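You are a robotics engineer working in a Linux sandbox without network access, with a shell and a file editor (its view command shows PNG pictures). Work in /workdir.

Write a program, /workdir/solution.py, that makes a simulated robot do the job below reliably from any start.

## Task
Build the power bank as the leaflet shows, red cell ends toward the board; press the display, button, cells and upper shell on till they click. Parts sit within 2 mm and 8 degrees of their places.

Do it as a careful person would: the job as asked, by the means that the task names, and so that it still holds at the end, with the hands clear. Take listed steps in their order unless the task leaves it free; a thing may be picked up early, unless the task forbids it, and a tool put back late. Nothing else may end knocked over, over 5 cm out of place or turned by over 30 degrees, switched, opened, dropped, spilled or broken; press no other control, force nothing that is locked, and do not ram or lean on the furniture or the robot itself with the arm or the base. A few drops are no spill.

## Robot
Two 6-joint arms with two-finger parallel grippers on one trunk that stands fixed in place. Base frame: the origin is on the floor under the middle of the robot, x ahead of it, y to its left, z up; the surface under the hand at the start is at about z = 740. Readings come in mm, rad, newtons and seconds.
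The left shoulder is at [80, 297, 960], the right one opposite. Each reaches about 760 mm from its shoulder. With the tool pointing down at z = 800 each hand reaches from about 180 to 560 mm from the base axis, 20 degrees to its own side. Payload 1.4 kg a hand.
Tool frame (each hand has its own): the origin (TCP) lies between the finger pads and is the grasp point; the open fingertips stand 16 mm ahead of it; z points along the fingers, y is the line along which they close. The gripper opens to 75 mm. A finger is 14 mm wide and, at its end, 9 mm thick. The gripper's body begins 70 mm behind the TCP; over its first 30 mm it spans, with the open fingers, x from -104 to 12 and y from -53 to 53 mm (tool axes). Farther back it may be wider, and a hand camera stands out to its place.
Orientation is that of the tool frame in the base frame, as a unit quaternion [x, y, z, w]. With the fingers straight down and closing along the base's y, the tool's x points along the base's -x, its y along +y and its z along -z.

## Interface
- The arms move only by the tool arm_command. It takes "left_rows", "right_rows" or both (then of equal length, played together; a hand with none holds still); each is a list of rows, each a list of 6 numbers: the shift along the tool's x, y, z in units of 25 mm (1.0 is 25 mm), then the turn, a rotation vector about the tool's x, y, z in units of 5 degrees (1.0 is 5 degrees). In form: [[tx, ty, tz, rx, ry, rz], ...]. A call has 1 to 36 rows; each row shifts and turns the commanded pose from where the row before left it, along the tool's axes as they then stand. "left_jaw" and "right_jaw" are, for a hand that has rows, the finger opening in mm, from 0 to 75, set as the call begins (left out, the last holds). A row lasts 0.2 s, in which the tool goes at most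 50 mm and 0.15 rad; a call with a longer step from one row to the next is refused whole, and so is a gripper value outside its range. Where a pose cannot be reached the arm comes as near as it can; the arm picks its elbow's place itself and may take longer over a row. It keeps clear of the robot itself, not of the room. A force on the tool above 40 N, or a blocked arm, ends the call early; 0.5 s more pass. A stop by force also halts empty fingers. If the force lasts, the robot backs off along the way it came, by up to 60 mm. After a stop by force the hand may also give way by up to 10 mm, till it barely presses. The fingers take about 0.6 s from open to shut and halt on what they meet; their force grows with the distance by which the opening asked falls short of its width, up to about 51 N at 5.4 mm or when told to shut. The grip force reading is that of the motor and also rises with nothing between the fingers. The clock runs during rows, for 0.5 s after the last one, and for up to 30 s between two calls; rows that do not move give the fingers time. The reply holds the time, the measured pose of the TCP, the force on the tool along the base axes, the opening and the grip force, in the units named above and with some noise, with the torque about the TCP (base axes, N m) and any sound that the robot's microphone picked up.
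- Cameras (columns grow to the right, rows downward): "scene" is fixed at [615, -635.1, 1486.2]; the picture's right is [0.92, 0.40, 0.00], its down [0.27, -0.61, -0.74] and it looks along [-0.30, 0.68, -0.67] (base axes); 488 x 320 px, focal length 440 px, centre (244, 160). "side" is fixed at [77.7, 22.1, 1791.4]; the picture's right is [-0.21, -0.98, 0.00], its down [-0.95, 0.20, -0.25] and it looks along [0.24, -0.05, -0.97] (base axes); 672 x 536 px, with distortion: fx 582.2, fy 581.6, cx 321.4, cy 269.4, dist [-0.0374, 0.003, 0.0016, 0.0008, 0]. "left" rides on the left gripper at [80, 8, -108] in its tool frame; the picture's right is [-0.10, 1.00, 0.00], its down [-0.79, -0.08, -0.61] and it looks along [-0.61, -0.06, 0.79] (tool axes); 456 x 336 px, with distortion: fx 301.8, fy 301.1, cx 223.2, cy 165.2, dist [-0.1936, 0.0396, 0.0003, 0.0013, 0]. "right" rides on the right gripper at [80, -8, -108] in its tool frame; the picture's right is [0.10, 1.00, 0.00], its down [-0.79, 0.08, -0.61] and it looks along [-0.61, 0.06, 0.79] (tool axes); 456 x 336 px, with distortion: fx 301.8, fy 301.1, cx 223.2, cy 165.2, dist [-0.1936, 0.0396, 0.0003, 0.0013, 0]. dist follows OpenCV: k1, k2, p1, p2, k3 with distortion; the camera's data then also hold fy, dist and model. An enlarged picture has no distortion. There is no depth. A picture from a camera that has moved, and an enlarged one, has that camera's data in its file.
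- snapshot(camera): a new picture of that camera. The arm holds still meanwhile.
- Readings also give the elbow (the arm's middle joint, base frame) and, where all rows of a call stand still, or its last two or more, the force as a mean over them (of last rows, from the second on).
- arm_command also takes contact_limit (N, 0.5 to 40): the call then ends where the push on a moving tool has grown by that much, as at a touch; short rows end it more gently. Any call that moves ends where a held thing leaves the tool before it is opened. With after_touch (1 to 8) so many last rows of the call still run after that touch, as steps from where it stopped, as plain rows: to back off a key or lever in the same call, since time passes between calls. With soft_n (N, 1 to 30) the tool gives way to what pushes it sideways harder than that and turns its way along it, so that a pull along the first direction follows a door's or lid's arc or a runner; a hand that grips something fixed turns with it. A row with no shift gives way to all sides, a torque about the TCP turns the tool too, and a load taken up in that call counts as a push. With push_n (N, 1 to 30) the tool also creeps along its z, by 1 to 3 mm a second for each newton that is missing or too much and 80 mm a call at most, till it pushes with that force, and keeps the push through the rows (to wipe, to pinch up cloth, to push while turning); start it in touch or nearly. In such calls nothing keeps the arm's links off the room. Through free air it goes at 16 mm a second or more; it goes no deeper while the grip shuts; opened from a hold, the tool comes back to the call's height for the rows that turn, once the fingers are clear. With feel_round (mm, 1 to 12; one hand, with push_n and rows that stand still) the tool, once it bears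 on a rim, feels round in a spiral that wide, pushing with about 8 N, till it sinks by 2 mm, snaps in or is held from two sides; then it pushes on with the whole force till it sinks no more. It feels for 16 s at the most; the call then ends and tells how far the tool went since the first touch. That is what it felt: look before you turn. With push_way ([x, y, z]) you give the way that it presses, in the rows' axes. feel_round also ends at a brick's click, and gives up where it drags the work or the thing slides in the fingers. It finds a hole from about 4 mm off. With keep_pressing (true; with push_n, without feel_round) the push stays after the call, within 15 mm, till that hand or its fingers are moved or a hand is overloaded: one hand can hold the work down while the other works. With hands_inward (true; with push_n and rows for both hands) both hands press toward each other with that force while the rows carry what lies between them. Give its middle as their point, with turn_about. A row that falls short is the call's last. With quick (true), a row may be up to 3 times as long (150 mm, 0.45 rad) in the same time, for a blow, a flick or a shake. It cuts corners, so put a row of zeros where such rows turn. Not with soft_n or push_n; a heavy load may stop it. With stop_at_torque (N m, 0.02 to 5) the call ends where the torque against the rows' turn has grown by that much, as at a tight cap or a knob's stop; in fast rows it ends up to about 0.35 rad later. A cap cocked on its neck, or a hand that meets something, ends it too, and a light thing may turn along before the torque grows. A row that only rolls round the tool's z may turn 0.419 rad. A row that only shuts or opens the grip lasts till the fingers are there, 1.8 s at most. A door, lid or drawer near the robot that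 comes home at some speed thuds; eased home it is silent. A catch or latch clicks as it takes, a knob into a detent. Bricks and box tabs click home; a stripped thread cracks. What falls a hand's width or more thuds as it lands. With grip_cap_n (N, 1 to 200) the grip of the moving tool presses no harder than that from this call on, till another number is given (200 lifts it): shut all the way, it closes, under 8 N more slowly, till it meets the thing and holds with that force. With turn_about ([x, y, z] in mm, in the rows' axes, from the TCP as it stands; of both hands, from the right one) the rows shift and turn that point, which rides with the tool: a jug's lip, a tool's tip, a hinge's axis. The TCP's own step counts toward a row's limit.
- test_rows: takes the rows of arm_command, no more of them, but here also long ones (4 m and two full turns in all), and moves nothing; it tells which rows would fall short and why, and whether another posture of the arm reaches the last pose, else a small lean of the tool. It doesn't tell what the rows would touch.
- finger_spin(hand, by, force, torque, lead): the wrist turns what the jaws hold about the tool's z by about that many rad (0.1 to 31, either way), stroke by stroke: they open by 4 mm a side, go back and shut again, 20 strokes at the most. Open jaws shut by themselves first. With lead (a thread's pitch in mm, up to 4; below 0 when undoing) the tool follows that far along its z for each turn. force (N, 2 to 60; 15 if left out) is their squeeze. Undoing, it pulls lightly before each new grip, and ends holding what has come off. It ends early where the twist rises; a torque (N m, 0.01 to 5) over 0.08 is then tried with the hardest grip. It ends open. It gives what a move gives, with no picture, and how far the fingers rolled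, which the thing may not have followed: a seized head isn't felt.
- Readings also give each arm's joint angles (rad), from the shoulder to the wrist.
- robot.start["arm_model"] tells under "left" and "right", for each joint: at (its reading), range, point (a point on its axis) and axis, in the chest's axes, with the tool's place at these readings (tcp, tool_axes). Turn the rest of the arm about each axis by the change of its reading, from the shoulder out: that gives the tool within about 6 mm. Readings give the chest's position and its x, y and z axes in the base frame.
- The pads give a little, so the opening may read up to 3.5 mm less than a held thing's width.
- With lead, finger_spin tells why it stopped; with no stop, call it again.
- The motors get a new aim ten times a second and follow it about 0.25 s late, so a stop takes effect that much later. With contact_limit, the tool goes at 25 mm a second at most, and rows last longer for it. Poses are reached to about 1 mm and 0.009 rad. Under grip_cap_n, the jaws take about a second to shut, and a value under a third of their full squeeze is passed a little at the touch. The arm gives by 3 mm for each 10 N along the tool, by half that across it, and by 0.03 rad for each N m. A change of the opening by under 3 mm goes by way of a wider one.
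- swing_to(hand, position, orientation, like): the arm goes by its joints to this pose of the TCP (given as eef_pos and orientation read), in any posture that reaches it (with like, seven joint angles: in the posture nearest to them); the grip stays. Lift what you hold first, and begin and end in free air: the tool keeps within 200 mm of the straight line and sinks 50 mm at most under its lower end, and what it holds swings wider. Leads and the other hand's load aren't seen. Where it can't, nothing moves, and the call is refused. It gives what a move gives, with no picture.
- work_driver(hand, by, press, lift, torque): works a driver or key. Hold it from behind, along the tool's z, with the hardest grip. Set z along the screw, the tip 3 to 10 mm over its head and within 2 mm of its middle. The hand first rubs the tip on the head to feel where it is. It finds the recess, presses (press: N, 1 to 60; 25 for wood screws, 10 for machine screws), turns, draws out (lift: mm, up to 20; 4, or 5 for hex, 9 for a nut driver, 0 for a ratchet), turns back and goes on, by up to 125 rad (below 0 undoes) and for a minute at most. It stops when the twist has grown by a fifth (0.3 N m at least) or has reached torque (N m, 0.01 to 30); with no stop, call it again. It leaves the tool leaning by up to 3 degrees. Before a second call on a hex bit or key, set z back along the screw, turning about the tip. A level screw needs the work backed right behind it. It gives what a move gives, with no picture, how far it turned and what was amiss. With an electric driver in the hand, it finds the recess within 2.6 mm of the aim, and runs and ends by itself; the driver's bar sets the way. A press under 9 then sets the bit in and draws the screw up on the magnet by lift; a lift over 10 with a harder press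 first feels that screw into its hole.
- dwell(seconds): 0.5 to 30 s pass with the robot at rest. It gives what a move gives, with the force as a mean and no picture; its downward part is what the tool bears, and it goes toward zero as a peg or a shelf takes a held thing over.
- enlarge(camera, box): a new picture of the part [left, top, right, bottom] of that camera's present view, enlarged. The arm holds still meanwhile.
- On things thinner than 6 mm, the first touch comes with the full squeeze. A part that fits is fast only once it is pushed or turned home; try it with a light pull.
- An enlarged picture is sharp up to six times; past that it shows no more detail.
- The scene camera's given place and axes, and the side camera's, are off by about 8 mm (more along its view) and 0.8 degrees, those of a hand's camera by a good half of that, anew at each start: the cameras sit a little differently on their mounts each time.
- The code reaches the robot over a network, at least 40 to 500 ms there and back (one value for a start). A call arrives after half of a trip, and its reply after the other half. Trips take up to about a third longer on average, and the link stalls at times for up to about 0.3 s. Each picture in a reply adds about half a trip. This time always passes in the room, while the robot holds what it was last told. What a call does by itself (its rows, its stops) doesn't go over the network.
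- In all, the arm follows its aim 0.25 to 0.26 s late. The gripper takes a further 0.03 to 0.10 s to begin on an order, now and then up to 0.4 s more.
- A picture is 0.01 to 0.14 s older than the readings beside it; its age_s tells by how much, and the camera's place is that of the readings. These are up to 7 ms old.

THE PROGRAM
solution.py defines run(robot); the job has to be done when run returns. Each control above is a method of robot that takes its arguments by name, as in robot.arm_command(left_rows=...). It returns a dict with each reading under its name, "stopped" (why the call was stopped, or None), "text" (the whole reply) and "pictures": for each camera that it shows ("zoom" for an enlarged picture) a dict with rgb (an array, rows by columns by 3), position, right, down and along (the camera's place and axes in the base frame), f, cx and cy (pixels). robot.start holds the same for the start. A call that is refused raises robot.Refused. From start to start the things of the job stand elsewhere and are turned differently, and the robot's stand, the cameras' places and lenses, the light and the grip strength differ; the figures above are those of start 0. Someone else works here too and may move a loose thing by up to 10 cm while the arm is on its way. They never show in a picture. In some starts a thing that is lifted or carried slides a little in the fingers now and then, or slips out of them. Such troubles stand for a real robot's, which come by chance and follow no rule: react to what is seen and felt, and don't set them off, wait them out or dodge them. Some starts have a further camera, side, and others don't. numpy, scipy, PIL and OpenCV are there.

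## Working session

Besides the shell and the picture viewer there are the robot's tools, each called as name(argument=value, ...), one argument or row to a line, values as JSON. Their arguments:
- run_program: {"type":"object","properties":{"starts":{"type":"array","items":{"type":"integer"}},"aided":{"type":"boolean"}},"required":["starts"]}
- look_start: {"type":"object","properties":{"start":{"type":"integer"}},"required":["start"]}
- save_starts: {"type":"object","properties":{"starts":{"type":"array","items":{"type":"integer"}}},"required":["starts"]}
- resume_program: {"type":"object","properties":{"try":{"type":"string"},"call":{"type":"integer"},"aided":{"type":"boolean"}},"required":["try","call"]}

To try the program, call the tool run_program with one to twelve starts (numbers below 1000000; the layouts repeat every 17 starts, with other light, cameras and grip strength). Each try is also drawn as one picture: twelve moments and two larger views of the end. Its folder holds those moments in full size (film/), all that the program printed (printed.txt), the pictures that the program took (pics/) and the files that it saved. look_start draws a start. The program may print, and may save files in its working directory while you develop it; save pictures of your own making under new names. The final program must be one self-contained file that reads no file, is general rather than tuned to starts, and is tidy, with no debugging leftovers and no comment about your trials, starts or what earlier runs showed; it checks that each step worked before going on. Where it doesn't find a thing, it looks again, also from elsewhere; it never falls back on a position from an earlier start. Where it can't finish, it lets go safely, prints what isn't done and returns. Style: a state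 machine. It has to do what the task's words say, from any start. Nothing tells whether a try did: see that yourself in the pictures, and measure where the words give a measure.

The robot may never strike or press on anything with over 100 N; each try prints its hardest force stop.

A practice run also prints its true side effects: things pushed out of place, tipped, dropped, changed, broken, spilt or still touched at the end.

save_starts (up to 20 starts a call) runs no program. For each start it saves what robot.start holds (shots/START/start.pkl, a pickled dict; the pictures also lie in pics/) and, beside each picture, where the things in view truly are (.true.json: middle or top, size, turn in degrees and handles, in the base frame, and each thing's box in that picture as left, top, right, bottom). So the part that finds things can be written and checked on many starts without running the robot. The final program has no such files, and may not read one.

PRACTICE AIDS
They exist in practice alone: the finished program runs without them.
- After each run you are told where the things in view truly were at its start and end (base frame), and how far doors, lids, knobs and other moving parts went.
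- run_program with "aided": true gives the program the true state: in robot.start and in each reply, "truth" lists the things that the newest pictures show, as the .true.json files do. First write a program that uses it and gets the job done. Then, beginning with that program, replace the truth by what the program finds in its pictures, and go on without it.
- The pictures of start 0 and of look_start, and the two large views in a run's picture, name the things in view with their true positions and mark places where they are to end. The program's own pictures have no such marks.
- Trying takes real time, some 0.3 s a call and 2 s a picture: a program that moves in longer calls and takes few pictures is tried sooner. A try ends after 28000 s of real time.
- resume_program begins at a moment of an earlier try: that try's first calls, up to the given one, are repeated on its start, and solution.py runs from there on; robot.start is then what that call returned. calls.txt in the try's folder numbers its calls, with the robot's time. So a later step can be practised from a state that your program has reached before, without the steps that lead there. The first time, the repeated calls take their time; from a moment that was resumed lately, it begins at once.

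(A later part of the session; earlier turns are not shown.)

```bash
cd /workdir; cat src/65_search.py src/70_room.py
```

```text
# ---------------------------------------------------------------------------
# Finding things
# ---------------------------------------------------------------------------

WIDEST_PART, FARTHEST_PART = 60.0, 900.0


class Window:
    """A square grid of samples about a point of a picture, to compare a shape's colours with."""

    def __init__(self, picture, kind, shape, point, others, margin, grain):
        self.picture, self.shape = picture, shape
        self.step = max(grain * picture.scale(point), 1.0)
        self.half, self.margin = (math.ceil(mm * picture.scale(point) / self.step) for mm in (1.2 * shape.reach, margin))
        offsets = self.step * np.arange(-self.half - self.margin, self.half + self.margin + 1)
        self.pixels = picture.project(point) + np.stack(np.meshgrid(offsets, offsets), -1)
        behind = picture.render(others, self.pixels.reshape(-1, 2))[1].reshape(self.pixels.shape[:2])
        self.visible = picture.holds(self.pixels) & (behind != UNKNOWN)
        other = np.maximum(picture.suits(behind, self.pixels), picture.suits(BACKGROUND, self.pixels)) + 0.01
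        self.gains, self.weights = {}, np.ones(len(COLOURS))
        for colour in set(shape.colour) - {UNKNOWN}:
            own = picture.suits(colour, self.pixels)
            self.gains[colour] = np.float32(self.visible * (own - other) / (own + other))
        # The floor, a wall or a sheet may have the part's colour, but they are too wide to be the part.
        main, radius = self.gains[shape.colour[0]], 0.65 * WIDEST_PART * picture.scale(point) / self.step
        core = cv2.distanceTransform(np.uint8(main > 0), cv2.DIST_L2, 3) > radius
        main[cv2.distanceTransform(np.uint8(~core), cv2.DIST_L2, 3) < radius] = -0.5
        if kind.signs is not None:
            self.weights[kind.signs] = 6
        if HOLE in self.gains:
            self.gains[HOLE] = -main
        # Metal mirrors what is about it, so those colours tell nothing against it; but it is never black.
        metal = picture.suits(METAL, self.pixels)
        self.mirrored = other > metal / 3 + 0.02
        if METAL in self.gains:
            self.gains[METAL][self.mirrored] = 0
            self.gains[METAL][self.visible & (picture.suits(BLACK, self.pixels) > 3 * metal + other)] = -1

    def colours(self, T, pixels):
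        return self.picture.render([(self.shape, T)], pixels.reshape(-1, 2))[1].reshape(pixels.shape[:2])

    def best_shift(self, T):
        """The shape's score where it fits best, and its pose moved there across the bench."""
        drawn = self.colours(T, self.pixels[self.margin:-self.margin, self.margin:-self.margin])
        scores = sum(self.weights[colour] * cv2.matchTemplate(gain, np.float32(drawn == colour), cv2.TM_CCORR)
                     for colour, gain in self.gains.items())
        moved = (np.unravel_index(scores.argmax(), scores.shape)[::-1] - np.full(2, self.margin)) * self.step
        middle = apply(T, self.shape.middle)
        there = self.picture.onto_plane(self.picture.project(middle) + moved, middle[2])[0]
        return float(scores.max()), pose(there - middle) @ T

    def likeness(self, T):
        """How well the colours in and about the shape suit it, up to 1, and the share of it that is in view."""
        drawn = self.colours(T, self.pixels)
        inside = drawn != BACKGROUND
        rim = cv2.dilate(np.uint8(inside), np.ones((2 * self.margin + 1,) * 2)) > cv2.dilate(np.uint8(inside), np.ones((3, 3)))
        own = sum(self.weights[colour] * gain[drawn == colour].sum() for colour, gain in self.gains.items())
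        spill = (self.gains[self.shape.colour[0]][rim] > 0).sum()
        counted = self.weights[drawn[inside & self.visible & (drawn != UNKNOWN) & ~(self.mirrored & (drawn == METAL))]].sum()
        return (own - spill) / (counted + spill + 1), (inside & self.visible).sum() / (inside.sum() + 1)


def mark_evidence(picture, T, others, middle, radius, hole):
    """From -1 to 1: whether a round hole, or a plain place, shows where it should; 0 where that is out of sight."""
    angles = np.arange(24) * 15 * DEG
    rings = np.array([0.2, 0.45, 0.7, 1.25, 1.5])[:, None, None] * np.c_[np.cos(angles), np.sin(angles), 0 * angles]
    points = apply(T, middle + radius * rings).reshape(-1, 3)
    pixels = picture.project(points)
    facing = unit(picture.eye[:3, 3] - apply(T, middle)) @ T[:3, 2] * (1 if middle[2] > 0 else -1)
    hidden = picture.render(others, pixels)[0] < apply(inv(picture.eye), points)[:, 2] - 3
    if facing * radius * picture.scale(points[0]) < 2 or facing < 0.25 or hidden.any() or not picture.holds(pixels).all():
        return 0.0
    tone = cv2.remap(picture.tone[..., 0], np.float32(pixels[None]), None, cv2.INTER_LINEAR).reshape(5, -1)
    off = np.abs(tone - np.median(tone[3:]))
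    inside, rim = off[:3].mean(), off[3:].mean()
    return float(np.clip((inside - 1.5 * rim - 0.04 if hole else 0.1 - inside - rim) / 0.05, -1, 1))


def likeness(picture, kind, shape, T, others):
    alike, in_view = Window(picture, kind, shape, apply(T, shape.middle), others, 4, shape.reach / 70).likeness(T)
    return alike + 0.1 * sum(mark_evidence(picture, T, others, *mark) for mark in kind.marks), in_view


@dataclass
class Match:
    fit: Fit
    likeness: float
    in_view: float

    def sure(self):
        return (self.likeness > min(0.45, 0.8 - self.fit.support / 2) and self.fit.support > 0.6
                and self.fit.weakest > 0.42 and self.fit.count >= 15 and self.in_view > 0.7)

    def rank(self):
        return self.likeness + (self.fit.support + self.fit.weakest) / 4 + 0.03 * self.fit.T[2, 2]


def recognise(picture, kind, shape, point, others, tumbled=False):
    """Tries a shape in all the ways in which it can rest near a point, or has tumbled there; gives the best match."""
    window = Window(picture, kind, shape, point + 8 * Z, others, shape.reach, shape.reach / 22)
    guesses = []
    for face in kind.faces:
        yaws = np.arange(1 if kind.spin is not None and face[kind.spin] and not tumbled else 24) * 15 * DEG
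        tilts = [about(shape.middle, axis, angle * DEG) for number, axis in enumerate(np.eye(3)) for angle in (-28, 28)
                 if tumbled and not axis @ face and number != kind.spin]
        for tilt in [SAME, *tilts]:
            tries = [window.best_shift(kind.resting(face, point, yaw) @ tilt) for yaw in yaws]
            guesses += [(score, T) for k, (score, T) in enumerate(tries)
                        if score >= max(tries[k - 1][0], tries[(k + 1) % len(tries)][0])]
    guesses.sort(key=lambda guess: -guess[0])
    matches = []
    for score, T in guesses[:10 if tumbled else 6]:
        if score < 0.7 * guesses[0][0]:
            break
        near = Window(picture, kind, shape, apply(T, shape.middle), others, shape.reach / 6, shape.reach / 35)
        for axis in (Z, X, Y, Z, X, Y) if tumbled else (Z,):
            turned = (about(apply(T, shape.middle), axis, angle * DEG) @ T for angle in (0, -3, 3, -6, 6, -9, 9))
            T = max(map(near.best_shift, turned), key=lambda guess: guess[0])[1]
        tilt = 0.05 if shape.reach > 50 else 0.12
        fit = fit_shape(picture, shape, T, T, np.diag(np.square([5, 5, 5, tilt, tilt, tilt])), others)
        matches.append(Match(fit, *likeness(picture, kind, shape, fit.T, others)))
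    return max(matches, default=Match(Fit(SAME), -1, 0), key=Match.rank)


def patches(picture, kind, scene, shell=None):
    """Points under the patches of a kind's colour that lie amid bench or mat, or on a shell; the largest first."""
    own, ground, covered = picture.suits(kind.colour), picture.suits(BACKGROUND), picture.covered(scene, 5)
    mask, upon = (own > 0.1) & (own > ground), np.zeros_like(covered)
    if shell is not None:
        upon = picture.covered([shell], 5) & ~picture.covered([entry for entry in scene if entry[0] is not shell[0]], 3)
        thick = np.ones((math.ceil(2.5 * picture.scale(shell[1][:3, 3])),) * 2)
        upon &= cv2.morphologyEx(np.uint8(mask & (own > picture.suits(WHITE))), cv2.MORPH_OPEN, thick) > 0
    mask = cv2.morphologyEx(np.uint8(mask & ~covered | upon), cv2.MORPH_CLOSE, np.ones((3, 3)))
    _, labels, sizes, centres = cv2.connectedComponentsWithStats(mask)
    reach, found = kind.shape.reach, []
    ring = (reach + 8) * np.array([(math.cos(a), math.sin(a), 0) for a in np.arange(24) * 15 * DEG])
    for (_, _, width, height, area), centre, raised in zip(sizes[1:], centres[1:], np.bincount(labels.ravel(), upon.ravel())[1:]):
        point = picture.onto_plane(centre, BENCH_TOP + 8 + 7 * raised / area)[0]
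        scale = picture.scale(point)
        if (area < max(5, (0.15 * reach * scale) ** 2) or max(width, height) > (3 * reach * kind.number + 10) * scale
                or np.linalg.norm(np.abs(point[:2]) - SHOULDER[:2]) > FARTHEST_PART):
            continue
        around = picture.project(point + ring)
        u, v = np.int32(around[picture.holds(around)].T)
        if (ground[v, u] > 0.03).sum() > 0.35 * (~covered[v, u]).sum() or raised:
            found.append((-area, len(found), point - 8 * Z))
    return [point for _, _, point in sorted(found)]


def ground_under(picture, shape, T, others):
    """What a thing rests on, judged by the colours about its foot."""
    rim = outline_of(apply(T, shape.corners), 8)
    away = rim - rim.mean(0)
    rim += 4 * away / np.linalg.norm(away, axis=1, keepdims=True)
    pixels = picture.project(np.c_[rim, np.full(len(rim), BENCH_TOP)])
    _, colours, owner, _ = picture.render([(shape, T), *others], pixels)
    free = picture.holds(pixels) & (owner != 0) & (colours != UNKNOWN)
    bench, mat = (picture.suits(colour, pixels[free]) for colour in (BENCH, MAT))
    bench, mat = (((a > b) & (a > 0.005)).sum() / (free.sum() + 0.1) for a, b in ((bench, mat), (mat, bench)))
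    if bench + mat < 0.6:
        return Ground(5, 6, 0.25)
    return Ground() if mat < 0.03 and bench > 0.8 else Ground(MAT_THICKNESS * mat / (bench + mat), 1.3, 0.05)


class Finder:
    def __init__(self, world):
        self.world = world
        self.misses = []    # kinds and places at which a thing was looked for closely, in vain
        self.leads = []     # kinds and places that are worth a closer look, each with its promise

    def adopt(self, arm, thing, picture, match):
        ground = ground_under(picture, self.world.whole_shape(thing), match.fit.T, self.world.scene(arm, thing))
        thing.put(match.fit.T)
        thing.confirmed = False
        self.world.take_in(arm, thing, picture, match.fit)
        thing.rest(ground)

    def match(self, arm, thing, picture, point):
        """The best match near a point. A thing that has been lost may have fallen, and lie in any way."""
        shape, others = self.world.whole_shape(thing), self.world.scene(arm, thing)
        match = recognise(picture, thing.kind, shape, point, others)
        if self.was_lost(thing.kind) and match.likeness > 0.1 and match.rank() < 1.25:
            tumbled = recognise(picture, thing.kind, shape, point, others, True)
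            match = tumbled if tumbled.rank() > match.rank() + 0.08 else match
        return match

    def was_lost(self, kind):
        return any(lost is kind for lost, _ in self.misses)

    def examine(self, arm, thing, point):
        """Looks closely at a point, and takes a thing to lie there if it surely shows."""
        shape = self.world.whole_shape(thing)
        for _ in range(2):
            picture = arm.picture([point + 8 * Z], 1.2 * shape.reach + 12)
            match = self.match(arm, thing, picture, point)
            middle = apply(match.fit.T, shape.middle)
            if match.likeness < 0.3 or picture.holds(picture.project(apply(match.fit.T, shape.points))).all():
                break
            point = np.r_[middle[:2], point[2]]
        misses = sum(kind is thing.kind and np.linalg.norm(middle - place) < 12 for kind, place in self.misses)
        if match.sure() and misses < 4:
            self.adopt(arm, thing, picture, match)
        elif match.likeness > 0.35 and match.fit.support > 0.4 and not misses:
            self.leads.append((match.rank(), thing.kind, middle))

    def best_leads(self, kinds):
        """Takes the few most promising places for these kinds off the list."""
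        places = []
        for _, kind, place in sorted(self.leads, key=lambda lead: -lead[0]):
            if kind in kinds and all(np.linalg.norm(place - other) > 50 for other in places):
                places.append(place)
        self.leads = [lead for lead in self.leads if lead[1] not in kinds]
        return places[:3]

    def in_view(self, arm, thing, picture):
        corners = apply(thing.pose(), thing.kind.shape.corners)
        hidden = picture.render(robot_shapes(arm), picture.project(corners))[2] >= 0
        return (np.abs(arm.pixels(corners) - 0.5) < 0.48).all() and not hidden.any()

    def spot(self, arm, picture):
        """Goes through a wide picture: measures the loose things known to be in it, and seeks the missing ones."""
        for kind in KINDS:
            for thing in self.world.loose(kind):
                picture.eye = arm.eye()
                if thing.known and thing.carrier is None and self.in_view(arm, thing, picture):
                    thing.known = self.world.see(arm, thing)
        for kind in KINDS:
            tried, shell = [], self.world.shell
            upon = (LOWER.shape, shell.pose()) if shell.known and self.was_lost(kind) else None
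            while missing := [thing for thing in self.world.loose(kind) if not thing.known]:
                picture.eye = arm.eye()
                points = [point for point in patches(picture, kind, self.world.scene(arm), upon)
                          if all(np.linalg.norm(point - old) > 0.6 * kind.shape.reach for old in tried)]
                if not points or len(tried) >= 5 + kind.number:
                    break
                tried.append(points[0])
                self.examine(arm, missing[0], points[0])

    def confirm(self, arm, thing):
        """Looks at a thing from near by; tells whether it lies as was thought, and else learns how it does."""
        shape, point = self.world.whole_shape(thing), np.r_[thing.middle()[:2], max(thing.points()[:, 2].min(), BENCH_TOP)]
        picture = arm.picture(thing.points(), 14)
        seen = self.world.measure(arm, thing, picture, 10)
        match = self.match(arm, thing, picture, point)
        before = likeness(picture, thing.kind, shape, thing.pose(), self.world.scene(arm, thing))[0]
        if match.sure() and (not seen or match.likeness > before + 0.06 and match.in_view > 0.95):
            self.adopt(arm, thing, picture, match)
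            return False
        if not seen:
            self.lose(arm, thing)
        agrees = np.abs(apply(match.fit.T, shape.corners) - apply(thing.pose(), shape.corners)).max() < 15
        thing.confirmed |= bool(seen and agrees and match.sure() and match.in_view > 0.9)
        return seen

    def forget(self, thing):
        self.misses.append((thing.kind, thing.middle()))
        thing.hand_to(None)
        thing.known = False

    def lose(self, arm, thing):
        """Notes that a thing is not where it was, and looks round for it."""
        self.leads.append((1.0, thing.kind, np.r_[thing.middle()[:2], BENCH_TOP]))
        self.forget(thing)
        self.spot(arm, arm.picture())


# ---------------------------------------------------------------------------
# The room about the hands: a map of heights
# ---------------------------------------------------------------------------

GRID = 2.0
HOVER = 7.0     # how far the hand keeps over what it is not to touch
MAP_X, MAP_Y = np.arange(0, 900, GRID), np.arange(-640, 640, GRID)
MAP_CELLS = np.stack(np.meshgrid(MAP_X, MAP_Y, indexing="ij"), -1)
BEAM_FRONT, BEAM_TOP, TRUNK_FRONT, COLUMN_RADIUS, COLUMN_TOP = 172.0, 880.0, 70.0, 90.0, 1050.0


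def cells_of(points):
    rows = np.clip(((points[..., 0] - MAP_X[0]) / GRID + 0.5).astype(np.int32), 0, len(MAP_X) - 1)
    return rows, np.clip(((points[..., 1] - MAP_Y[0]) / GRID + 0.5).astype(np.int32), 0, len(MAP_Y) - 1)


def disc(radius):
    return cv2.getStructuringElement(cv2.MORPH_ELLIPSE, (2 * round(radius / GRID) + 1,) * 2)


def largest_outline(mask):
    """The convex outline of the largest patch in a mask."""
    outlines = cv2.findContours(mask, cv2.RETR_EXTERNAL, cv2.CHAIN_APPROX_SIMPLE)[0]
    return cv2.convexHull(max(outlines, key=cv2.contourArea, default=np.zeros((1, 1, 2), np.int32)))


def finger_points(width):
    """Points on both fingers' faces, close together at the tips."""
    points = []
    for z in (16, 12, 8, 3, -5, -24, -52):
        back = np.interp(z, (-52, HEEL[2], 3, 13), (-66, HEEL[0], -16, -FINGER_WIDTH / 2))
        thick = np.interp(z, (-66, -14), (31, FINGER_THICKNESS))
        for x in np.linspace(back, FINGER_WIDTH / 2, 4 if z > 0 else 8):
            points += [(x, sign * (width / 2 + y), z) for sign in (1, -1) for y in (0, thick)]
    return np.array(points)


def finger_corners(width):
    """The outer corners of the fingers' tips and roots."""
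    return np.vstack([box(0, both(FINGER_WIDTH / 2), both(width / 2 + FINGER_THICKNESS), FINGERTIP[2:])[1],
                      box(0, (-66, FINGER_WIDTH / 2), both(width / 2 + 31), (-52,))[1]])


def opening(T, least, most):
    """The widest opening between these two at which the fingers keep clear of the robot's beam."""
    widths = np.linspace(min(most, OPEN), min(least, OPEN), 12)
    return next((width for width in widths if apply(T, finger_corners(width))[:, 0].min() > BEAM_FRONT + 10), widths[-1])


BODY_POINTS = np.array([(x, y, z) for z in (-70, -100, -170) for x in np.linspace(-104, 12, 6)
                        for y in np.linspace(-53, 53, 5) if z == -70 or x in (-104, 12) or abs(y) == 53])
CAMERA_POINTS = np.vstack([apply(camera_mount(sign), box(0, both(13), both(13), (-24, 1))[1]) for sign in (1, -1)])


class Room:
    """Where the hand cameras have seen bare bench or mat. All else behind it or beyond its far edges counts as tall."""

    def __init__(self):
        self.views, self.drawn = [], False
        self.bench, self.beneath = np.zeros((2, *MAP_CELLS.shape[:2]), bool)
        self.ground = np.full(MAP_CELLS.shape[:2], BENCH_TOP, np.float32)
        self.mat = np.zeros_like(self.ground)
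        self.inside = np.full(MAP_CELLS.shape[:2], -100, np.float32)

    def add(self, arm, picture):
        """Keeps a picture, with the readings from which its camera's pose follows."""
        label = np.select([picture.covered(robot_shapes(arm), 9), picture.suits(BENCH) > 0.1, picture.suits(MAT) > 0.1], [0, 1, 2])
        self.views.append((arm, arm.joints, picture, np.uint8(label)))

    def draw(self, things):
        """Draws the map anew. What lies under these things counts as bench."""
        self.beneath |= Clearance(self, things).wide > BENCH_TOP + MAT_THICKNESS
        cells = np.dstack([MAP_CELLS, np.full(MAP_CELLS.shape[:2], BENCH_TOP)])
        seen = np.zeros((3, *MAP_CELLS.shape[:2]), bool)
        for arm, joints, picture, label in self.views:
            picture.eye = arm.pose_at(joints) @ arm.mount.value
            found = cv2.remap(label, np.float32(picture.project(cells)), None, cv2.INTER_NEAREST)
            seen |= found == np.arange(3)[:, None, None]
        bench, mat = (cv2.morphologyEx(np.uint8(mask), cv2.MORPH_OPEN, disc(8)) for mask in seen[1:])
        mat = cv2.fillConvexPoly(np.zeros_like(mat), largest_outline(cv2.morphologyEx(mat, cv2.MORPH_CLOSE, disc(16))), 1)
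        free = cv2.morphologyEx(bench | mat, cv2.MORPH_CLOSE, disc(44))
        under = self.beneath & cv2.fillConvexPoly(np.zeros_like(free), largest_outline(free), 1)
        bench, free = bench | under, free | under
        behind = free[cells_of(MAP_CELLS * np.linspace(0.3, 1, 40)[:, None, None, None])].any(0)
        corners = MAP_CELLS[tuple(cv2.approxPolyDP(largest_outline(free), 3, True)[:, 0].T[::-1])]
        for a, b in zip(corners, np.roll(corners, 1, 0)):
            outward = np.array([b[1] - a[1], a[0] - b[0]])
            outward *= np.sign(outward @ (a - corners.mean(0)))
            if np.linalg.norm(outward) > 80 and outward @ a > 0:
                behind |= MAP_CELLS @ outward > a @ outward
        tall = cv2.morphologyEx(np.uint8(behind & (free == 0)), cv2.MORPH_OPEN, disc(16))
        self.inside = GRID * (cv2.distanceTransform(tall, cv2.DIST_L2, 5) - cv2.distanceTransform(1 - tall, cv2.DIST_L2, 5))
        self.drawn = True
        self.bench = (cv2.erode(bench, disc(8)) > 0) & (cv2.dilate(mat, disc(8)) == 0) & (cv2.erode(free, disc(24)) > 0)
        self.ground = np.float32(BENCH_TOP + MAT_THICKNESS * cv2.erode(mat, disc(6)))
        self.mat = np.float32((BENCH_TOP + MAT_THICKNESS) * cv2.dilate(mat, disc(4)))


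class Clearance:
    """Rates hand poses against the room and some things in it."""

    def __init__(self, room, things):
        self.room = room
        tops, solids = np.zeros_like(room.ground), []
        for thing in things:
            T = thing.pose()
            solids += [apply(T, points) for _, points in thing.kind.solids]
        for points in sorted(solids, key=lambda points: points[:, 2].max()):
            cv2.fillConvexPoly(tops, cv2.convexHull(np.stack(cells_of(points)[::-1], -1)), points[:, 2].max())
        self.tops, self.near, self.about = tops, cv2.dilate(tops, disc(2)), cv2.dilate(tops, disc(8))
        self.wide = np.maximum(cv2.dilate(tops, disc(12)) + HOVER, room.ground)

    def body_cost(self, poses, load):
        """The cost of how near the gripper's body, its camera and a load come to the bench, the robot and tall things.

        Tall things may lean back, as a card that stands there does, so a high point may reach over them at a price.
        """
        points = np.vstack([CAMERA_POINTS, BODY_POINTS, load]) @ poses[:, :3, :3].transpose(0, 2, 1) + poses[:, None, :3, 3]
        where, height = cells_of(points), points[..., 2] - BENCH_TOP
        inside = self.room.inside[where]
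        low = (points[..., 2] - self.wide[where])[:, :points.shape[1] - len(load)].min(1)
        fouls = np.maximum((inside - 0.33 * height + 8).max(1), 1 - low)
        x, y, z = np.moveaxis(points, -1, 0)
        column = np.maximum(COLUMN_RADIUS - np.hypot(x - SHOULDER[0], np.abs(y) - SHOULDER[1]), TRUNK_FRONT - x)
        robot = np.maximum(np.minimum(BEAM_FRONT - x, BEAM_TOP - z), np.minimum(column, COLUMN_TOP - z)).max(1)
        fouls = np.maximum(fouls, robot)
        return (np.where(fouls > 0, 50 + fouls, 0) + np.clip(inside.max(1) + 25, 0, None) / 15
                + np.clip(3 - low / 4, 0, 3) + np.clip(4 + robot / 5, 0, 4))

    def finger_cost(self, poses, width):
        """The cost of how near the fingers come to other things while they open from this width."""
        cost = 0.0
        for play, tops, margin, price in ((5, self.tops, 2, 8.0), (9, self.tops, 2, 3.0), (9, self.near, 2, 3.0),
                                          (16, self.about, 2, 0.5), (12, self.room.mat, -0.5, 2.0)):
            points = finger_points(min(width + play, OPEN)) @ poses[:, :3, :3].transpose(0, 2, 1) + poses[:, None, :3, 3]
            cost = cost + price * (points[..., 2] < tops[cells_of(points)] + margin).sum(1) ** 0.25
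        return cost

    def play(self, T, width):
        """How much wider than a part the fingers can be on their way down to it."""
        for play, tops in ((18, self.about), (13, self.about), (9, self.near)):
            points = apply(T, np.vstack([finger_points(width + more) for more in (6, play + 2)]))
            if (points[:, 2] > tops[cells_of(points)] + 2).all():
                return play
        return 6

    def lift(self, T, width):
        """How far a hand has to rise from a pose to hover over all things, with its fingers at any opening up to this."""
        points = apply(T, np.vstack([finger_points(opening) for opening in np.linspace(0, min(width, OPEN), 4)]))
        return float((self.wide[cells_of(points)] - points[:, 2]).max())

    def cost(self, arm, poses, width):
        cost = arm.reach_cost(poses) + 2 * (1 + poses[:, 2, 2])
        cost += arm.reach_cost(shift(z=20) @ poses) + np.minimum(arm.reach_cost(shift(z=50) @ poses), 3)
        some = np.flatnonzero(np.isfinite(cost))
        for part in np.array_split(some, 1 + len(some) // 2000):
            cost[part] += self.body_cost(poses[part], finger_corners(min(width + 18, OPEN))) + self.finger_cost(poses[part], width)
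        return cost
```

```bash
cd /workdir; cat src/80_plan.py; cat dev/hooks.py
```

```text
# ---------------------------------------------------------------------------
# Planning: which hand takes a part how, and whether it must be set down on the way
# ---------------------------------------------------------------------------

# With the fingertips on the bench, the heels touch it at one lean and the camera at another; each lies so far from them.
HEEL_LEAN, HEEL_REACH, CAMERA_LEAN, CAMERA_REACH = 22 * DEG, 54.0, 50 * DEG, 150.0
CARRY_HEIGHT = BENCH_TOP + 45
HOME = np.array([300.0, 0.0])
AWKWARD, FAIR, HOPELESS = 8.0, 15.0, 100.0


def workable(poses, width, floor):
    """Hand poses with their fingertips kept off the floor and their lean limited to suit, and what that costs."""
    lean = np.arctan2(-poses[:, 2, 0], -poses[:, 2, 2])
    slant = np.abs(poses[:, 2, 1])
    height = poses[:, 2, :3] @ FINGERTIP + poses[:, 2, 3] - slant * (width / 2 + FINGER_THICKNESS + 3) - floor - 0.8
    corner = FINGER_WIDTH / 2 * np.abs(np.sin(lean.clip(-HEEL_LEAN - 0.07, CAMERA_LEAN + 0.04)))
    room = np.clip(height, corner, 14)
    excess = lean - np.clip(lean, -HEEL_LEAN - room / HEEL_REACH, CAMERA_LEAN + room / CAMERA_REACH)
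    upright = np.tile(np.eye(4), (len(poses), 1, 1))
    upright[:, :3, :3] = Rotation.from_rotvec(np.outer(excess, Y)).as_matrix()
    poses = poses @ shift(*FINGERTIP) @ upright @ shift(*-FINGERTIP)
    rise = np.clip(corner - height, 0, None)
    poses[:, 2, 3] += rise
    fine = (np.abs(excess) < 13 * DEG) & (slant < 0.4) & (rise < corner + 2.5 * np.cos(lean))
    return poses, np.where(fine, rise / 6 + 3 * np.abs(excess), np.inf)


def sight_cost(arm, poses, points):
    """The cost of hand poses from which the robot's beam hides these points, or what is about them."""
    eyes = (poses @ arm.mount.value)[:, :3, 3]
    share = (BEAM.high[2] - points[..., 2]) / np.maximum(eyes[:, 2] - points[..., 2], 1)
    return np.clip(BEAM.high[0] + 6 - points[..., 0] - share.clip(0, 1) * (eyes - points)[:, 0], 0, None)


def rough_grasps(thing, arm):
    """Grasps for where the hand can only just get to a part: far out, or close by the robot's beam. They are not square
    to the part, which turns as the fingers shut.

    The fingertips should go some way past its widest place, or it may be squeezed out ahead of them. Where they
    cannot, a long, thin part can still be caught by its nearest corner.
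    """
    T, points = thing.pose(), thing.points()
    bearing, tall = heading(thing.middle() - SHOULDER * (1, arm.sign, 1)), np.ptp(points[:, 2])
    depths, grasps = (6, 9, 13, 20) + (0,) * (thing.kind.spin is None), []
    for yaw, lean, depth in itertools.product(np.arange(-36, 37, 6), np.array([-26, 30, 42, 50, 55]) * DEG, depths):
        frame, sine = turn(Z, (bearing if lean > 0 else math.pi) + yaw * DEG), abs(math.sin(lean))
        x, y, z = apply(inv(frame), points).T
        across = (y.min() + y.max()) / 2
        widest = x[np.abs(y - across) > np.ptp(y) / 2 - 0.3].min()
        front = min(widest + depth, x.mean() + 12) if depth else x.min() + 9
        height = max(min(8 + 4 * (lean > CAMERA_LEAN + 0.05), 0.7 * tall), FINGER_WIDTH / 2 * sine + 1)
        corner = min((tall - 2 - height) / sine, FINGER_WIDTH / 2) * math.cos(lean)
        tips = hand_pose((front - corner, across, z.min() + height), math.pi * (lean < 0), lean)
        G = inv(T) @ frame @ tips @ shift(*-FINGERTIP)
        skew = math.acos(min(np.abs(G[:3, 1]).max(), 1))
        risk = 500 / depth ** 2 if depth else 30 - min(np.ptp(y) / 4, x.mean() - x.min())
        grasps.append(Grasp(G, np.ptp(y), False, 5 * skew + risk + max(np.ptp(y) - 60, 0) / 2, True))
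    return grasps


@dataclass
class Move:
    thing: Thing
    arm: Arm
    grasp: Grasp
    origin: np.ndarray      # the part's pose where it is taken, turned in the way that goes with the grasp
    direct: bool            # whether it goes into the shell without being set down
    cost: float
    hover: float = 0.0      # how far over the grasp the hand lines up
    width: float = 0.0      # the opening at which the fingers took hold


class Planner:
    def __init__(self, world, room):
        self.world, self.room = world, room
        self.failures = []      # arms, poses in which they did not get on, and how much that tells against like poses

    def clearance(self, *without):
        return Clearance(self.room, [thing for thing in self.world.things if thing.known and thing not in without
                                     and thing.carrier not in (*without, *self.world.arms)])

    def hand_costs(self, clearance, arm, poses, width):
        """The cost of hand poses, which is the higher the more they are like those that have failed."""
        costs = 1 + clearance.cost(arm, poses, width)
        for T, price in ((T, price) for by, T, price in self.failures if by is arm):
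            near = np.linalg.norm(poses[:, :2, 3] - T[:2, 3], axis=1) < 20
            costs += price * near * np.exp(7 * ((poses[:, :3, :3] * T[:3, :3]).sum((1, 2)) - 3))
        return costs

    def grasp_costs(self, clearance, kind, grasps, rests):
        """For each pose of a part at rest, each arm and each grasp: the cost of that hand pose."""
        floors = np.array([apply(T, kind.shape.points)[:, 2].min() for T in rests])
        costs = np.full((len(rests), 2, len(grasps)), np.inf)
        for number, grasp in enumerate(grasps):
            poses, cost = workable(rests @ grasp.G, grasp.width, floors)
            some = np.flatnonzero(np.isfinite(cost))
            hovering = shift(z=14) @ poses[some]
            for side, arm in enumerate(self.world.arms if len(some) else ()):
                costs[some, side, number] = (cost[some] + grasp.cost * (not grasp.fits)
                                             + sight_cost(arm, hovering, (poses[some] @ shift(*FINGERTIP))[:, :3, 3])
                                             + self.hand_costs(clearance, arm, poses[some], grasp.width))
        return costs

    def seat_costs(self, clearance, grasps, seats):
        """As grasp_costs, for putting a part into its seat."""
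        costs = np.full((len(seats), 2, len(grasps)), np.inf)
        for number, grasp in enumerate(grasps):
            for side, arm in enumerate(self.world.arms if grasp.fits else ()):
                costs[:, side, number] = grasp.cost + self.hand_costs(clearance, arm, seats @ grasp.G, grasp.width)
        return costs

    def resting_places(self, clearance, kind, faces):
        """Poses in which a part could be set down on bare bench, at places spread about the middle."""
        taken = np.float32(~self.room.bench | (clearance.wide > BENCH_TOP))
        crowded = np.float32(cv2.dilate(clearance.tops, disc(36)) > 0)
        half = math.ceil(kind.shape.reach / GRID) + 1
        places = []
        for face, yaw in itertools.product(faces, np.arange(0, 360, 15 if kind.shape.reach > 50 else 30)):
            T = kind.resting(face, (0, 0, 0), yaw * DEG)
            foot = np.zeros((2 * half + 1,) * 2, np.float32)
            cv2.fillConvexPoly(foot, np.int32(np.rint(outline_of(apply(T, kind.shape.points))[:, ::-1] / GRID)) + half, 1)
            free = (cv2.filter2D(taken, -1, foot) < 0.5) & (MAP_CELLS[..., 0] > 220)
            fits, crowding = MAP_CELLS[free], cv2.filter2D(crowded, -1, foot / foot.sum())[free]
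            for wish in itertools.product((290, 370, 440), (-200, -70, 70, 200)) if len(fits) else ():
                places.append(shift(*fits[(np.linalg.norm(fits - wish, axis=1) + 200 * crowding).argmin()], BENCH_TOP) @ T)
        return np.unique(np.reshape(places, (-1, 4, 4)), axis=0)

    def can_seat(self, arm, hand, width):
        """Whether an arm can take this pose over the shell."""
        loads = self.world.riders(arm)
        return self.clearance(self.world.shell, *loads).cost(arm, hand[None], width)[0] < HOPELESS / 2

    def shell_costs(self, poses, steps):
        """For poses of the lower shell: the cost of the hardest of these steps."""
        clearance = Clearance(self.room, [])
        return np.max([self.seat_costs(clearance, kind.grasps, poses @ seat).min((1, 2)) for kind, seat in steps], 0)

    def plan(self, things, steps):
        """The first move on the cheapest way to bring one of these parts into its seat; it may be to move another away.

        For the lower shell: to a place at which all the steps can be done.
        """
        kind, grasps = things[0].kind, things[0].kind.grasps
        move = self.cheapest(things, steps, grasps)
        for thing in things if move.cost > FAIR and kind.shape.reach < 50 else ():
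            rough = [grasp for arm in self.world.arms for grasp in rough_grasps(thing, arm)]
            costs = self.grasp_costs(self.clearance(thing), kind, rough, thing.pose()[None]).min((0, 1))
            more = kind.grasps + [rough[k] for k in np.argsort(costs)[:8]]
            if (other := self.cheapest([thing], steps, more)).cost <= move.cost:
                move, grasps = other, more
        return move if move.cost < FAIR else self.make_room(move, steps, grasps)

    def make_room(self, move, steps, grasps):
        """The move that takes away a part which is in the way of this move, or else this move."""
        def pick_cost(*without):
            return self.grasp_costs(self.clearance(thing, *without), thing.kind, grasps, origins).min()

        thing = move.thing
        origins = thing.pose() @ np.array(thing.kind.turns)
        near = [other for other in self.world.riders(None)
                if other is not thing and distance(other.pose(), thing.pose()) < 200 and not self.world.lying_on(other)]
        other = min(near, key=pick_cost, default=thing)
        if pick_cost(other) < pick_cost() - 8:
            return min(move, self.removal(other, steps), key=lambda move: move.cost)
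        return move

    def removal(self, thing, steps):
        """The move that sets a part down elsewhere, till its turn comes."""
        return self.cheapest([thing], steps, thing.kind.grasps, False)

    def ways(self, things, steps, grasps):
        """For a part that is held, by each arm and in each grasp: the costs of seating it at once, and of going on by
        way of each of some resting places; and those places."""
        kind, shell = things[0].kind, self.world.shell
        upright = all(kind.face_down(thing.pose()) is kind.faces[0] for thing in things)
        clearance = self.clearance(*things[:1] if len(things) == 1 else ())
        places = self.resting_places(clearance, kind, kind.faces[:1] if upright else kind.faces)
        costs = self.grasp_costs(clearance, kind, grasps, places) + 1
        if kind is LOWER:
            finish, resting = np.full(costs.shape[1:], np.inf), 5 * self.shell_costs(places, steps)
        else:
            seat = shell.pose() @ next(seat for fitted, seat in steps if fitted is kind)
            finish = self.seat_costs(self.clearance(shell, *things), grasps, seat[None])[0]
            resting = np.full(len(places), np.inf)
        for _ in range(4):
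            held = np.minimum(finish, (costs + resting[:, None, None]).min(0, initial=np.inf))
            resting = np.minimum(resting, (costs + held).min((1, 2)))
        return finish, costs + resting[:, None, None], places

    def cheapest(self, things, steps, grasps, due=True):
        finish, onward, _ = self.ways(things, steps, grasps)
        finish = np.where(due, finish, np.inf)
        held, moves = np.minimum(finish, onward.min(0, initial=np.inf)), []
        for thing in things:
            origins = thing.pose() @ np.array(thing.kind.turns)
            total = held + self.grasp_costs(self.clearance(thing), thing.kind, grasps, origins)
            alike, side, number = np.unravel_index(total.argmin(), total.shape)
            moves.append(Move(thing, self.world.arms[side], grasps[number], origins[alike],
                              bool(finish[side, number] <= held[side, number] < np.inf), total.min()))
        return min(moves, key=lambda move: move.cost)

    def place_for(self, move, steps):
        """Where best to set down the part that is held; where it came from, if nothing else will do."""
        thing = move.thing
        present = Grasp(inv(thing.node.value), move.width, False, HOPELESS)
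        _, onward, places = self.ways([thing], steps, thing.kind.grasps + [present])
        costs = onward[:, self.world.arms.index(move.arm), -1]
        return places[costs.argmin()] if np.isfinite(costs).any() else move.origin

    def view_of(self, point):
        """An arm, and a pose from which its camera shows all about a point, clear of the fingers."""
        clearance, views = self.clearance(), []
        for arm in self.world.arms:
            target = apply(arm.mount.value, (0, -60, 340))
            turns = [hand_pose((0, 0, 0), yaw * DEG, lean * DEG) for yaw in range(-90, 91, 15) for lean in range(-30, 31, 10)]
            poses = np.array([shift(*point) @ T @ shift(*-target) for T in turns])
            steepness = poses[:, 2, :3] @ unit(target - arm.mount.value[:3, 3])
            costs = (self.hand_costs(clearance, arm, poses, OPEN) + sight_cost(arm, poses, point - 20 * X)
                     + 8 * steepness + poses[:, 0, 0] + 10 * bool(self.world.riders(arm)))
            views.append((costs.min(), arm.side, arm, poses[costs.argmin()]))
        return min(views)[2:]

    def routes(self, arm, goal):
        """Ways from where a hand is to a goal, the best first: up, across by the joints, and down; some of them bowed."""
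        start, clearance = arm.pose(), self.clearance()
        load = np.vstack([finger_corners(arm.width), *(apply(thing.node.value, thing.kind.shape.corners)
                                                       for thing in self.world.riders(arm))])
        first, last = joints_for(start, arm.sign), joints_for(goal, arm.sign)
        shares = np.linspace(0, 1, 2 + int(np.abs((last - first) * (18, 14, 12, 10, 9, 9)).max()))
        level = np.array([tool_at(first + share * (last - first), arm.sign) for share in shares])
        lowest = (level[:, 2, :3] @ np.vstack([load, CAMERA_POINTS, BODY_POINTS]).T).min(1)
        level[:, 2, 3] = np.maximum(start[2, 3] + shares * (goal[2, 3] - start[2, 3]), CARRY_HEIGHT - lowest)
        bow = np.sqrt(np.sin(math.pi * shares).clip(0))
        homeward = HOME - level[:, :2, 3]
        homeward /= np.maximum(np.linalg.norm(homeward, axis=1, keepdims=True), 100)
        routes = []
        for pull, lift in itertools.product((0, 50, 110), (0, 60)):
            path = level.copy()
            path[:, :3, 3] += bow[:, None] * np.c_[pull * homeward, np.full(len(path), lift)]
            cost = clearance.body_cost(path, load) + np.minimum(arm.reach_cost(path), 3)
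            routes.append((cost.max() + cost.mean() + (pull + lift) / 100, len(routes), path))
        for _, _, path in sorted(routes):
            yield [T for A, B in zip([start, *path], [*path, goal]) for T in between(A, B)]


# ---- development hooks ----
import pickle, time, os, traceback
NAMES={'white lower shell':LOWER,'black contact bar':BAR,'yellow torch module':TORCH,'green charger board':BOARD,'blue charge display':DISPLAY,'red button cap':BUTTON,'purple cell':CELL,'grey upper shell':UPPER}
DEV=dict(calls=0,n=0,truth=[],log=[],replies=[],t0=time.time());NOTES=open('notes.txt','w')
def note(*a):
    def f(x):
        if isinstance(x,np.ndarray) and x.shape==(6,): return '[%.1f %.1f %.1f | %.1f %.1f %.1f]'%(*x[:3],*x[3:]/DEG)
        if isinstance(x,np.ndarray): return str(np.round(x,1).tolist())
        return '%.2f'%x if isinstance(x,float) else str(x)
    NOTES.write('%d %s\n'%(DEV['calls'],' '.join(map(f,a))));NOTES.flush()
class Proxy:
    def __init__(s,robot): s.robot=robot;s.start=robot.start;s.Refused=robot.Refused;DEV['truth']=robot.start.get('truth',[])
    def __getattr__(s,name):
        def call(**k):
            if DEV['calls']>DEV.get('cap',2200): raise RuntimeError('call cap')
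            try: r=getattr(s.robot,name)(**k)
            except s.Refused as e:
                DEV['calls']+=1;DEV['replies'].append(('refused',k,str(e)));note('REFUSED',name,str(e)[:200]);raise
            DEV['calls']+=1
            DEV['replies'].append((name,k,dict(r,pictures={c:{a:b for a,b in p.items() if a!='rgb'} for c,p in r.get('pictures',{}).items()})))
            if r.get('truth'):DEV['truth']=r['truth']
            extra=[l for l in r['text'].split('\n') if l and not l.startswith(('left_','right_','time_s','chest','left joints','right joints','truth','head pan','stops so far'))]
            if extra and name!='enlarge' and 'every row is in' not in r['text'] or any('heard' in l for l in extra):note('REPLY',r.get('stopped'),[l[:150] for l in extra])
            return r
        return call
def overlay(pic,items,others=(),text=''):
    im=np.clip(pic.rgb,0,255).astype('u1')
    for shape,T in items:
        o=find_outline(pic,shape,T,others)
        if not len(o.points): continue
        off,cl=find_edges(pic,o,3)
        for p,a,c in zip(o.pixels,off,cl):
            cv2.circle(im,tuple(int(round(v*16)) for v in p),12,(0,255,0) if abs(a)<1.3 and c>.15 else (255,0,255),-1,cv2.LINE_AA,4)
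    cv2.putText(im,text,(4,14),0,0.5,(255,255,0),1)
    return im
def save_overlay(picture,shape,T,others,name,text):
    DEV['n']+=1;cv2.imwrite('m%03d_%d_%s.jpg'%(DEV['calls'],DEV['n'],name[:3]),overlay(picture,[(shape,T)],others,'%d %s %s'%(DEV['calls'],name,text))[...,::-1])
def record(world,arm,thing,picture,fit,ok,what):
    DEV['log'].append(dict(call=DEV['calls'],what=what,kind=thing.kind.name,ok=ok,support=fit.support,side=arm.side,balance=arm.balance,f=picture.f,centre=picture.centre,eye=picture.eye,T=fit.T,width=arm.width,hand=arm.pose(),me=world.things.index(thing),
        seated=[world.things.index(t) for t in world.seated.values()],
        things=[(t.kind.name,t.pose(),'arm' if isinstance(t.carrier,Arm) else 'shell' if t.carrier else None) if t.known else None for t in world.things]))
_fit=fit_shape
def fit_shape(picture,shape,T,prior,spread,others=(),*a,**k):
    f=_fit(picture,shape,T,prior,spread,others,*a,**k);DEV['fit']=(f,shape,others,prior);DEV['fits']=DEV.get('fits',[])[-3:]+[f];return f
_take=World.take_in
def take_in(self,arm,thing,picture,fit):
    f,shape,others,prior=DEV['fit']
    save_overlay(picture,shape,fit.T,others,thing.kind.name,'%.2f %d'%(fit.support,fit.count));record(self,arm,thing,picture,fit,True,'take')
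    note('  see',thing.kind.name,fit.support,fit.count,twist(inv(prior)@fit.T))
    _take(self,arm,thing,picture,fit)
World.take_in=take_in
_measure=World.measure
def measure(self,arm,thing,picture,*a,**k):
    ok=_measure(self,arm,thing,picture,*a,**k)
    if not ok:
        f,shape,others,prior=DEV['fit'];f=max(DEV['fits'][-2:],key=lambda f:f.support)
        save_overlay(picture,shape,f.T,others,thing.kind.name,'FAIL %.2f %d'%(f.support,f.count));record(self,arm,thing,picture,f,False,'measure')
        note('UNSEEN',thing.kind.name,f.support,f.count,twist(inv(prior)@f.T))
    return ok
World.measure=measure
_rec=recognise
def recognise(picture,kind,shape,point,others,tumbled=False):
    m=_rec(picture,kind,shape,point,others,tumbled)
    note('  rec',kind.name+'*'*tumbled,m.sure(),float(m.likeness),m.fit.support,m.fit.count,float(m.in_view),apply(m.fit.T,shape.middle),kind.face_down(m.fit.T))
    if not m.sure() and m.likeness>-1: save_overlay(picture,shape,m.fit.T,others,kind.name,'NO %.2f %.2f'%(m.likeness,m.fit.support))
    return m
_choose=Job.choose
def choose(self):
    if not DEV.get('listed') and self.room.drawn and not self.missing():
        DEV['listed']=True
        for t in self.world.things: note('THING',t.kind.name,*((t.middle(),heading(t.pose()[:3,0])/DEG,t.kind.face_down(t.pose())) if t.known else ['MISSING']))
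        if DEV.get('survey_only'): return None
    return _choose(self)
Job.choose=choose
def run(robot):
    job=Job(Proxy(robot));DEV['job']=job
    try: job.run()
    except Exception: note(traceback.format_exc());print('CRASH',traceback.format_exc()[-300:])
    finally:
        for a in job.world.arms: note(a.side,'offsets',(a.offsets.value*1000).round().tolist(),'sag',a.sag.value*1000,'stand',a.stand.value)
        note('real time',time.time()-DEV['t0']);pickle.dump(DEV['log'],open('log.pkl','wb'));pickle.dump((robot.start,DEV['replies']),open('replies.pkl','wb'))
```

```bash
cd /workdir; for d in runs/0{27,29,32,36,37,39,40}_*; do if grep -q -E "left the tool|slipped" $d/printed.txt 2>/dev/null; then echo "== $d: $(tail -1 $d/printed.txt)"; awk '/MOVE/{m=$0} /left the tool/{print "   ", m, " || ", $1, substr($0, index($0,"stopped in"), 24); f=6} /rec .* True/{if(f>0){print "      ", $0; f=0}}' $d/notes.txt | cut -c1-170; fi; done; ls -d runs/0{27,29,32,36,37,39,40}_* | wc -l
```

```text
== runs/027_start125: The power bank is built.
    272 MOVE board left 3 True 5.52  ||  286 stopped in row 11 (left 
       292   rec board True 0.88 0.98 222 1.00 [378.6, -96.1, 744.5] [-0.0, -0.0, -1.0]
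== runs/027_start131: The power bank is built.
    358 MOVE cell left 0 True 2.00  ||  376 stopped in row 19 (left 
       382   rec cell True 0.92 0.89 109 1.00 [426.0, -5.1, 748.3] [-0.0, -0.0, -1.0]
== runs/027_start132: Not done, as the board did not go in. Still to be fitted: board, display, button, cell, cell, cell, cell, upper shell.
    229 MOVE board right 31 False 13.89  ||  244 stopped in row 6 (right 
       257   rec board True 0.89 0.98 182 1.00 [209.5, -341.3, 748.1] [-0.0, -0.0, -1.0]
    257 MOVE board right 31 False 14.30  ||  277 stopped in row 14 (right
       286   rec board True 0.86 0.99 101 1.00 [338.0, -184.0, 744.2] [0.0, 0.0, 1.0]
== runs/029_start136: The power bank is built.
    647 MOVE cell left 3 False 6.21  ||  661 stopped in row 9 (left h
       666   rec cell True 0.92 0.94 86 0.99 [459.9, 155.9, 749.5] [-0.0, -0.0, -1.0]
    691 MOVE cell right 1 True 2.07  ||  710 stopped in row 7 (right 
       715   rec cell True 0.93 0.89 87 1.00 [324.7, 26.0, 750.8] [-0.0, -0.0, -1.0]
== runs/029_start143: The power bank is built.
    465 MOVE cell left 5 True 6.94  ||  480 stopped in row 7 (left h
       487   rec cell True 0.94 0.98 137 1.00 [358.3, 18.2, 747.8] [-0.0, -0.0, -1.0]
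== runs/029_start144: The power bank is built.
    740 MOVE cell left 58 False 7.67  ||  756 stopped in row 8 (left h
       761   rec cell True 0.94 0.96 90 1.00 [241.9, 167.2, 746.3] [-0.0, -0.0, -1.0]
    761 MOVE cell left 8 False 6.67  ||  778 stopped in row 7 (left h
       783   rec cell True 0.94 0.99 94 1.00 [248.7, 167.3, 748.9] [-0.0, -0.0, -1.0]
    921 MOVE upper shell right 1 True 2.00  ||  937 stopped in row 9 (right 
       957   rec upper shell True 1.11 0.94 72 0.98 [356.2, -265.5, 744.6] [-0.0, -0.0, -1.0]
== runs/032_start197: The power bank is built.
    346 MOVE cell left 0 True 2.40  ||  371 stopped in row 14 (left 
       376   rec cell True 0.93 0.93 85 0.97 [274.6, 53.6, 748.6] [-0.0, -0.0, -1.0]
== runs/032_start198: The power bank is built.
    488 MOVE cell right 0 False 7.27  ||  508 stopped in row 12 (right
       513   rec cell True 0.93 0.94 88 0.99 [370.8, -83.2, 747.2] [-0.0, -0.0, -1.0]
== runs/036_start207: The power bank is built.
    407 MOVE cell left 2 False 6.11  ||  424 stopped in row 11 (left 
       429   rec cell True 0.87 0.95 115 0.99 [450.4, 72.5, 750.4] [-0.0, -0.0, -1.0]
== runs/036_start208: The power bank is built.
    555 MOVE cell right 61 False 8.17  ||  578 stopped in row 9 (right 
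       584   rec cell True 0.86 0.90 105 1.00 [535.2, -43.7, 750.4] [-0.0, -0.0, -1.0]
    729 MOVE cell left 0 True 2.17  ||  744 stopped in row 11 (left 
       749   rec cell True 0.83 0.74 52 1.00 [380.0, 28.1, 750.9] [-0.0, -0.0, -1.0]
== runs/036_start217: The power bank is built.
== runs/037_start220: The power bank is built.
    606 MOVE upper shell left 0 True 2.00  ||  623 stopped in row 10 (left 
       628   rec upper shell True 1.03 0.98 106 0.71 [303.8, 328.1, 748.3] [-0.0, -0.0, -1.0]
== runs/037_start225: The power bank is built.
    560 MOVE cell left r False 56.61  ||  577 stopped in row 9 (left h
       588   rec cell True 0.91 0.97 101 1.00 [587.3, 45.3, 748.1] [-0.0, -0.0, -1.0]
== runs/040_start229: The power bank is built.
    818 MOVE upper shell right 1 True 2.00  ||  835 stopped in row 13 (right
       840   rec upper shell True 0.70 0.85 94 0.95 [339.9, -163.0, 750.6] [-0.0, -0.0, -1.0]
== runs/040_start230: The power bank is built.
    413 MOVE cell right 0 True 2.00  ||  438 stopped in row 12 (right
       444   rec cell True 0.96 0.94 94 0.99 [374.5, -36.2, 748.8] [-0.0, -0.0, -1.0]
== runs/040_start232: The power bank is built.
    233 MOVE board right r False 11.63  ||  249 stopped in row 13 (right
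       258   rec board True 0.65 0.90 108 1.00 [508.8, -170.7, 747.2] [-0.0, -0.0, -1.0]
67
```

```bash
cd /workdir; cat dev/tilt.py; cat dev/snap.py; cat dev/ed.py
```

```text
# ---- provoke cells that catch on the bar ----
STEPS=(STEPS[1],)+STEPS[5:9]
_insert,_caught,_seat=Job.insert,Job.caught,Job.seat
def insert(self):
    n=len(self.seated);DEV['prov']=n>0 and n not in DEV.setdefault('done',set())
    r=_insert(self)
    if r!=self.carry and n>0: DEV['done'].add(n)
    DEV['prov']=False
    return r
def seat(self,height=0.0):
    T=_seat(self,height)
    return T@shift(x=-4.2*np.sign(STEPS[len(self.seated)][1][0,3])) if DEV.get('prov') and height>15 else T
def caught(self,h):
    r=_caught(self,h)
    if DEV.get('prov'): note('BLIND');return False
    return r
Job.insert,Job.caught,Job.seat=insert,caught,seat
DEV['cap']=650
"""snap.py RUN [upto]: replays a run and pickles the state (room, things, arms) to /workdir/snaps/RUN_upto.pkl; load(name) rebuilds a Job in the present source."""
import sys,pickle,os,types
sys.path.insert(0,'/workdir/dev')
import numpy as np
def save(run,upto=None):
    from replay import replay
    G=replay('/workdir/runs/'+run,upto);job=G['DEV']['job'];w=job.world
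    S=dict(run=run,room={k:getattr(job.room,k) for k in('bench','ground','inside','mat') if hasattr(job.room,k)},nodes=[n.value for n in w.belief.nodes],cov=w.belief.cov,
           things=[(t.known,None if t.carrier is None else 'shell' if t.carrier is w.shell else t.carrier.side) for t in w.things],
           seated={k:w.things.index(t) for k,t in w.seated.items()},arms=[dict(joints=a.joints,command=a.command,trim=a.trim,balance=a.balance,width=a.width) for a in w.arms],
           start=job.robot.start)
    os.makedirs('/workdir/snaps',exist_ok=True);pickle.dump(S,open('/workdir/snaps/%s_%s.pkl'%(run,upto or 'end'),'wb'))
def load(name,G):
    S=pickle.load(open('/workdir/snaps/%s.pkl'%name,'rb'))
    job=G['Job'](types.SimpleNamespace(start=S['start'],Refused=Exception));w=job.world
    for k,v in S['room'].items(): setattr(job.room,k,v)
    job.room.drawn=True
    for n,v in zip(w.belief.nodes,S['nodes']): n.value=v
    w.belief.cov=S['cov']
    for t,(known,c) in zip(w.things,S['things']): t.known=known;t.carrier={None:None,'shell':w.shell,'left':w.arms[0],'right':w.arms[1]}[c]
    for k,i in S['seated'].items(): w.seated[k]=w.things[i]
    for a,d in zip(w.arms,S['arms']): a.__dict__.update(d)
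    return job
if __name__=='__main__': save(sys.argv[1],int(sys.argv[2]) if len(sys.argv)>2 else None)
def sub(f,a,b,n=1):
    f='/workdir/src/'+f if '/' not in f else f
    s=open(f).read();assert s.count(a)>=1,(f,a);open(f,'w').write(s.replace(a,b) if n==0 else s.replace(a,b,n))
def cut(f,a,b,new):
    """replaces from the start of a up to the start of b"""
    f='/workdir/src/'+f if '/' not in f else f
    s=open(f).read();i=s.index(a);j=s.index(b,i+1) if b else len(s);open(f,'w').write(s[:i]+new+s[j:])
```

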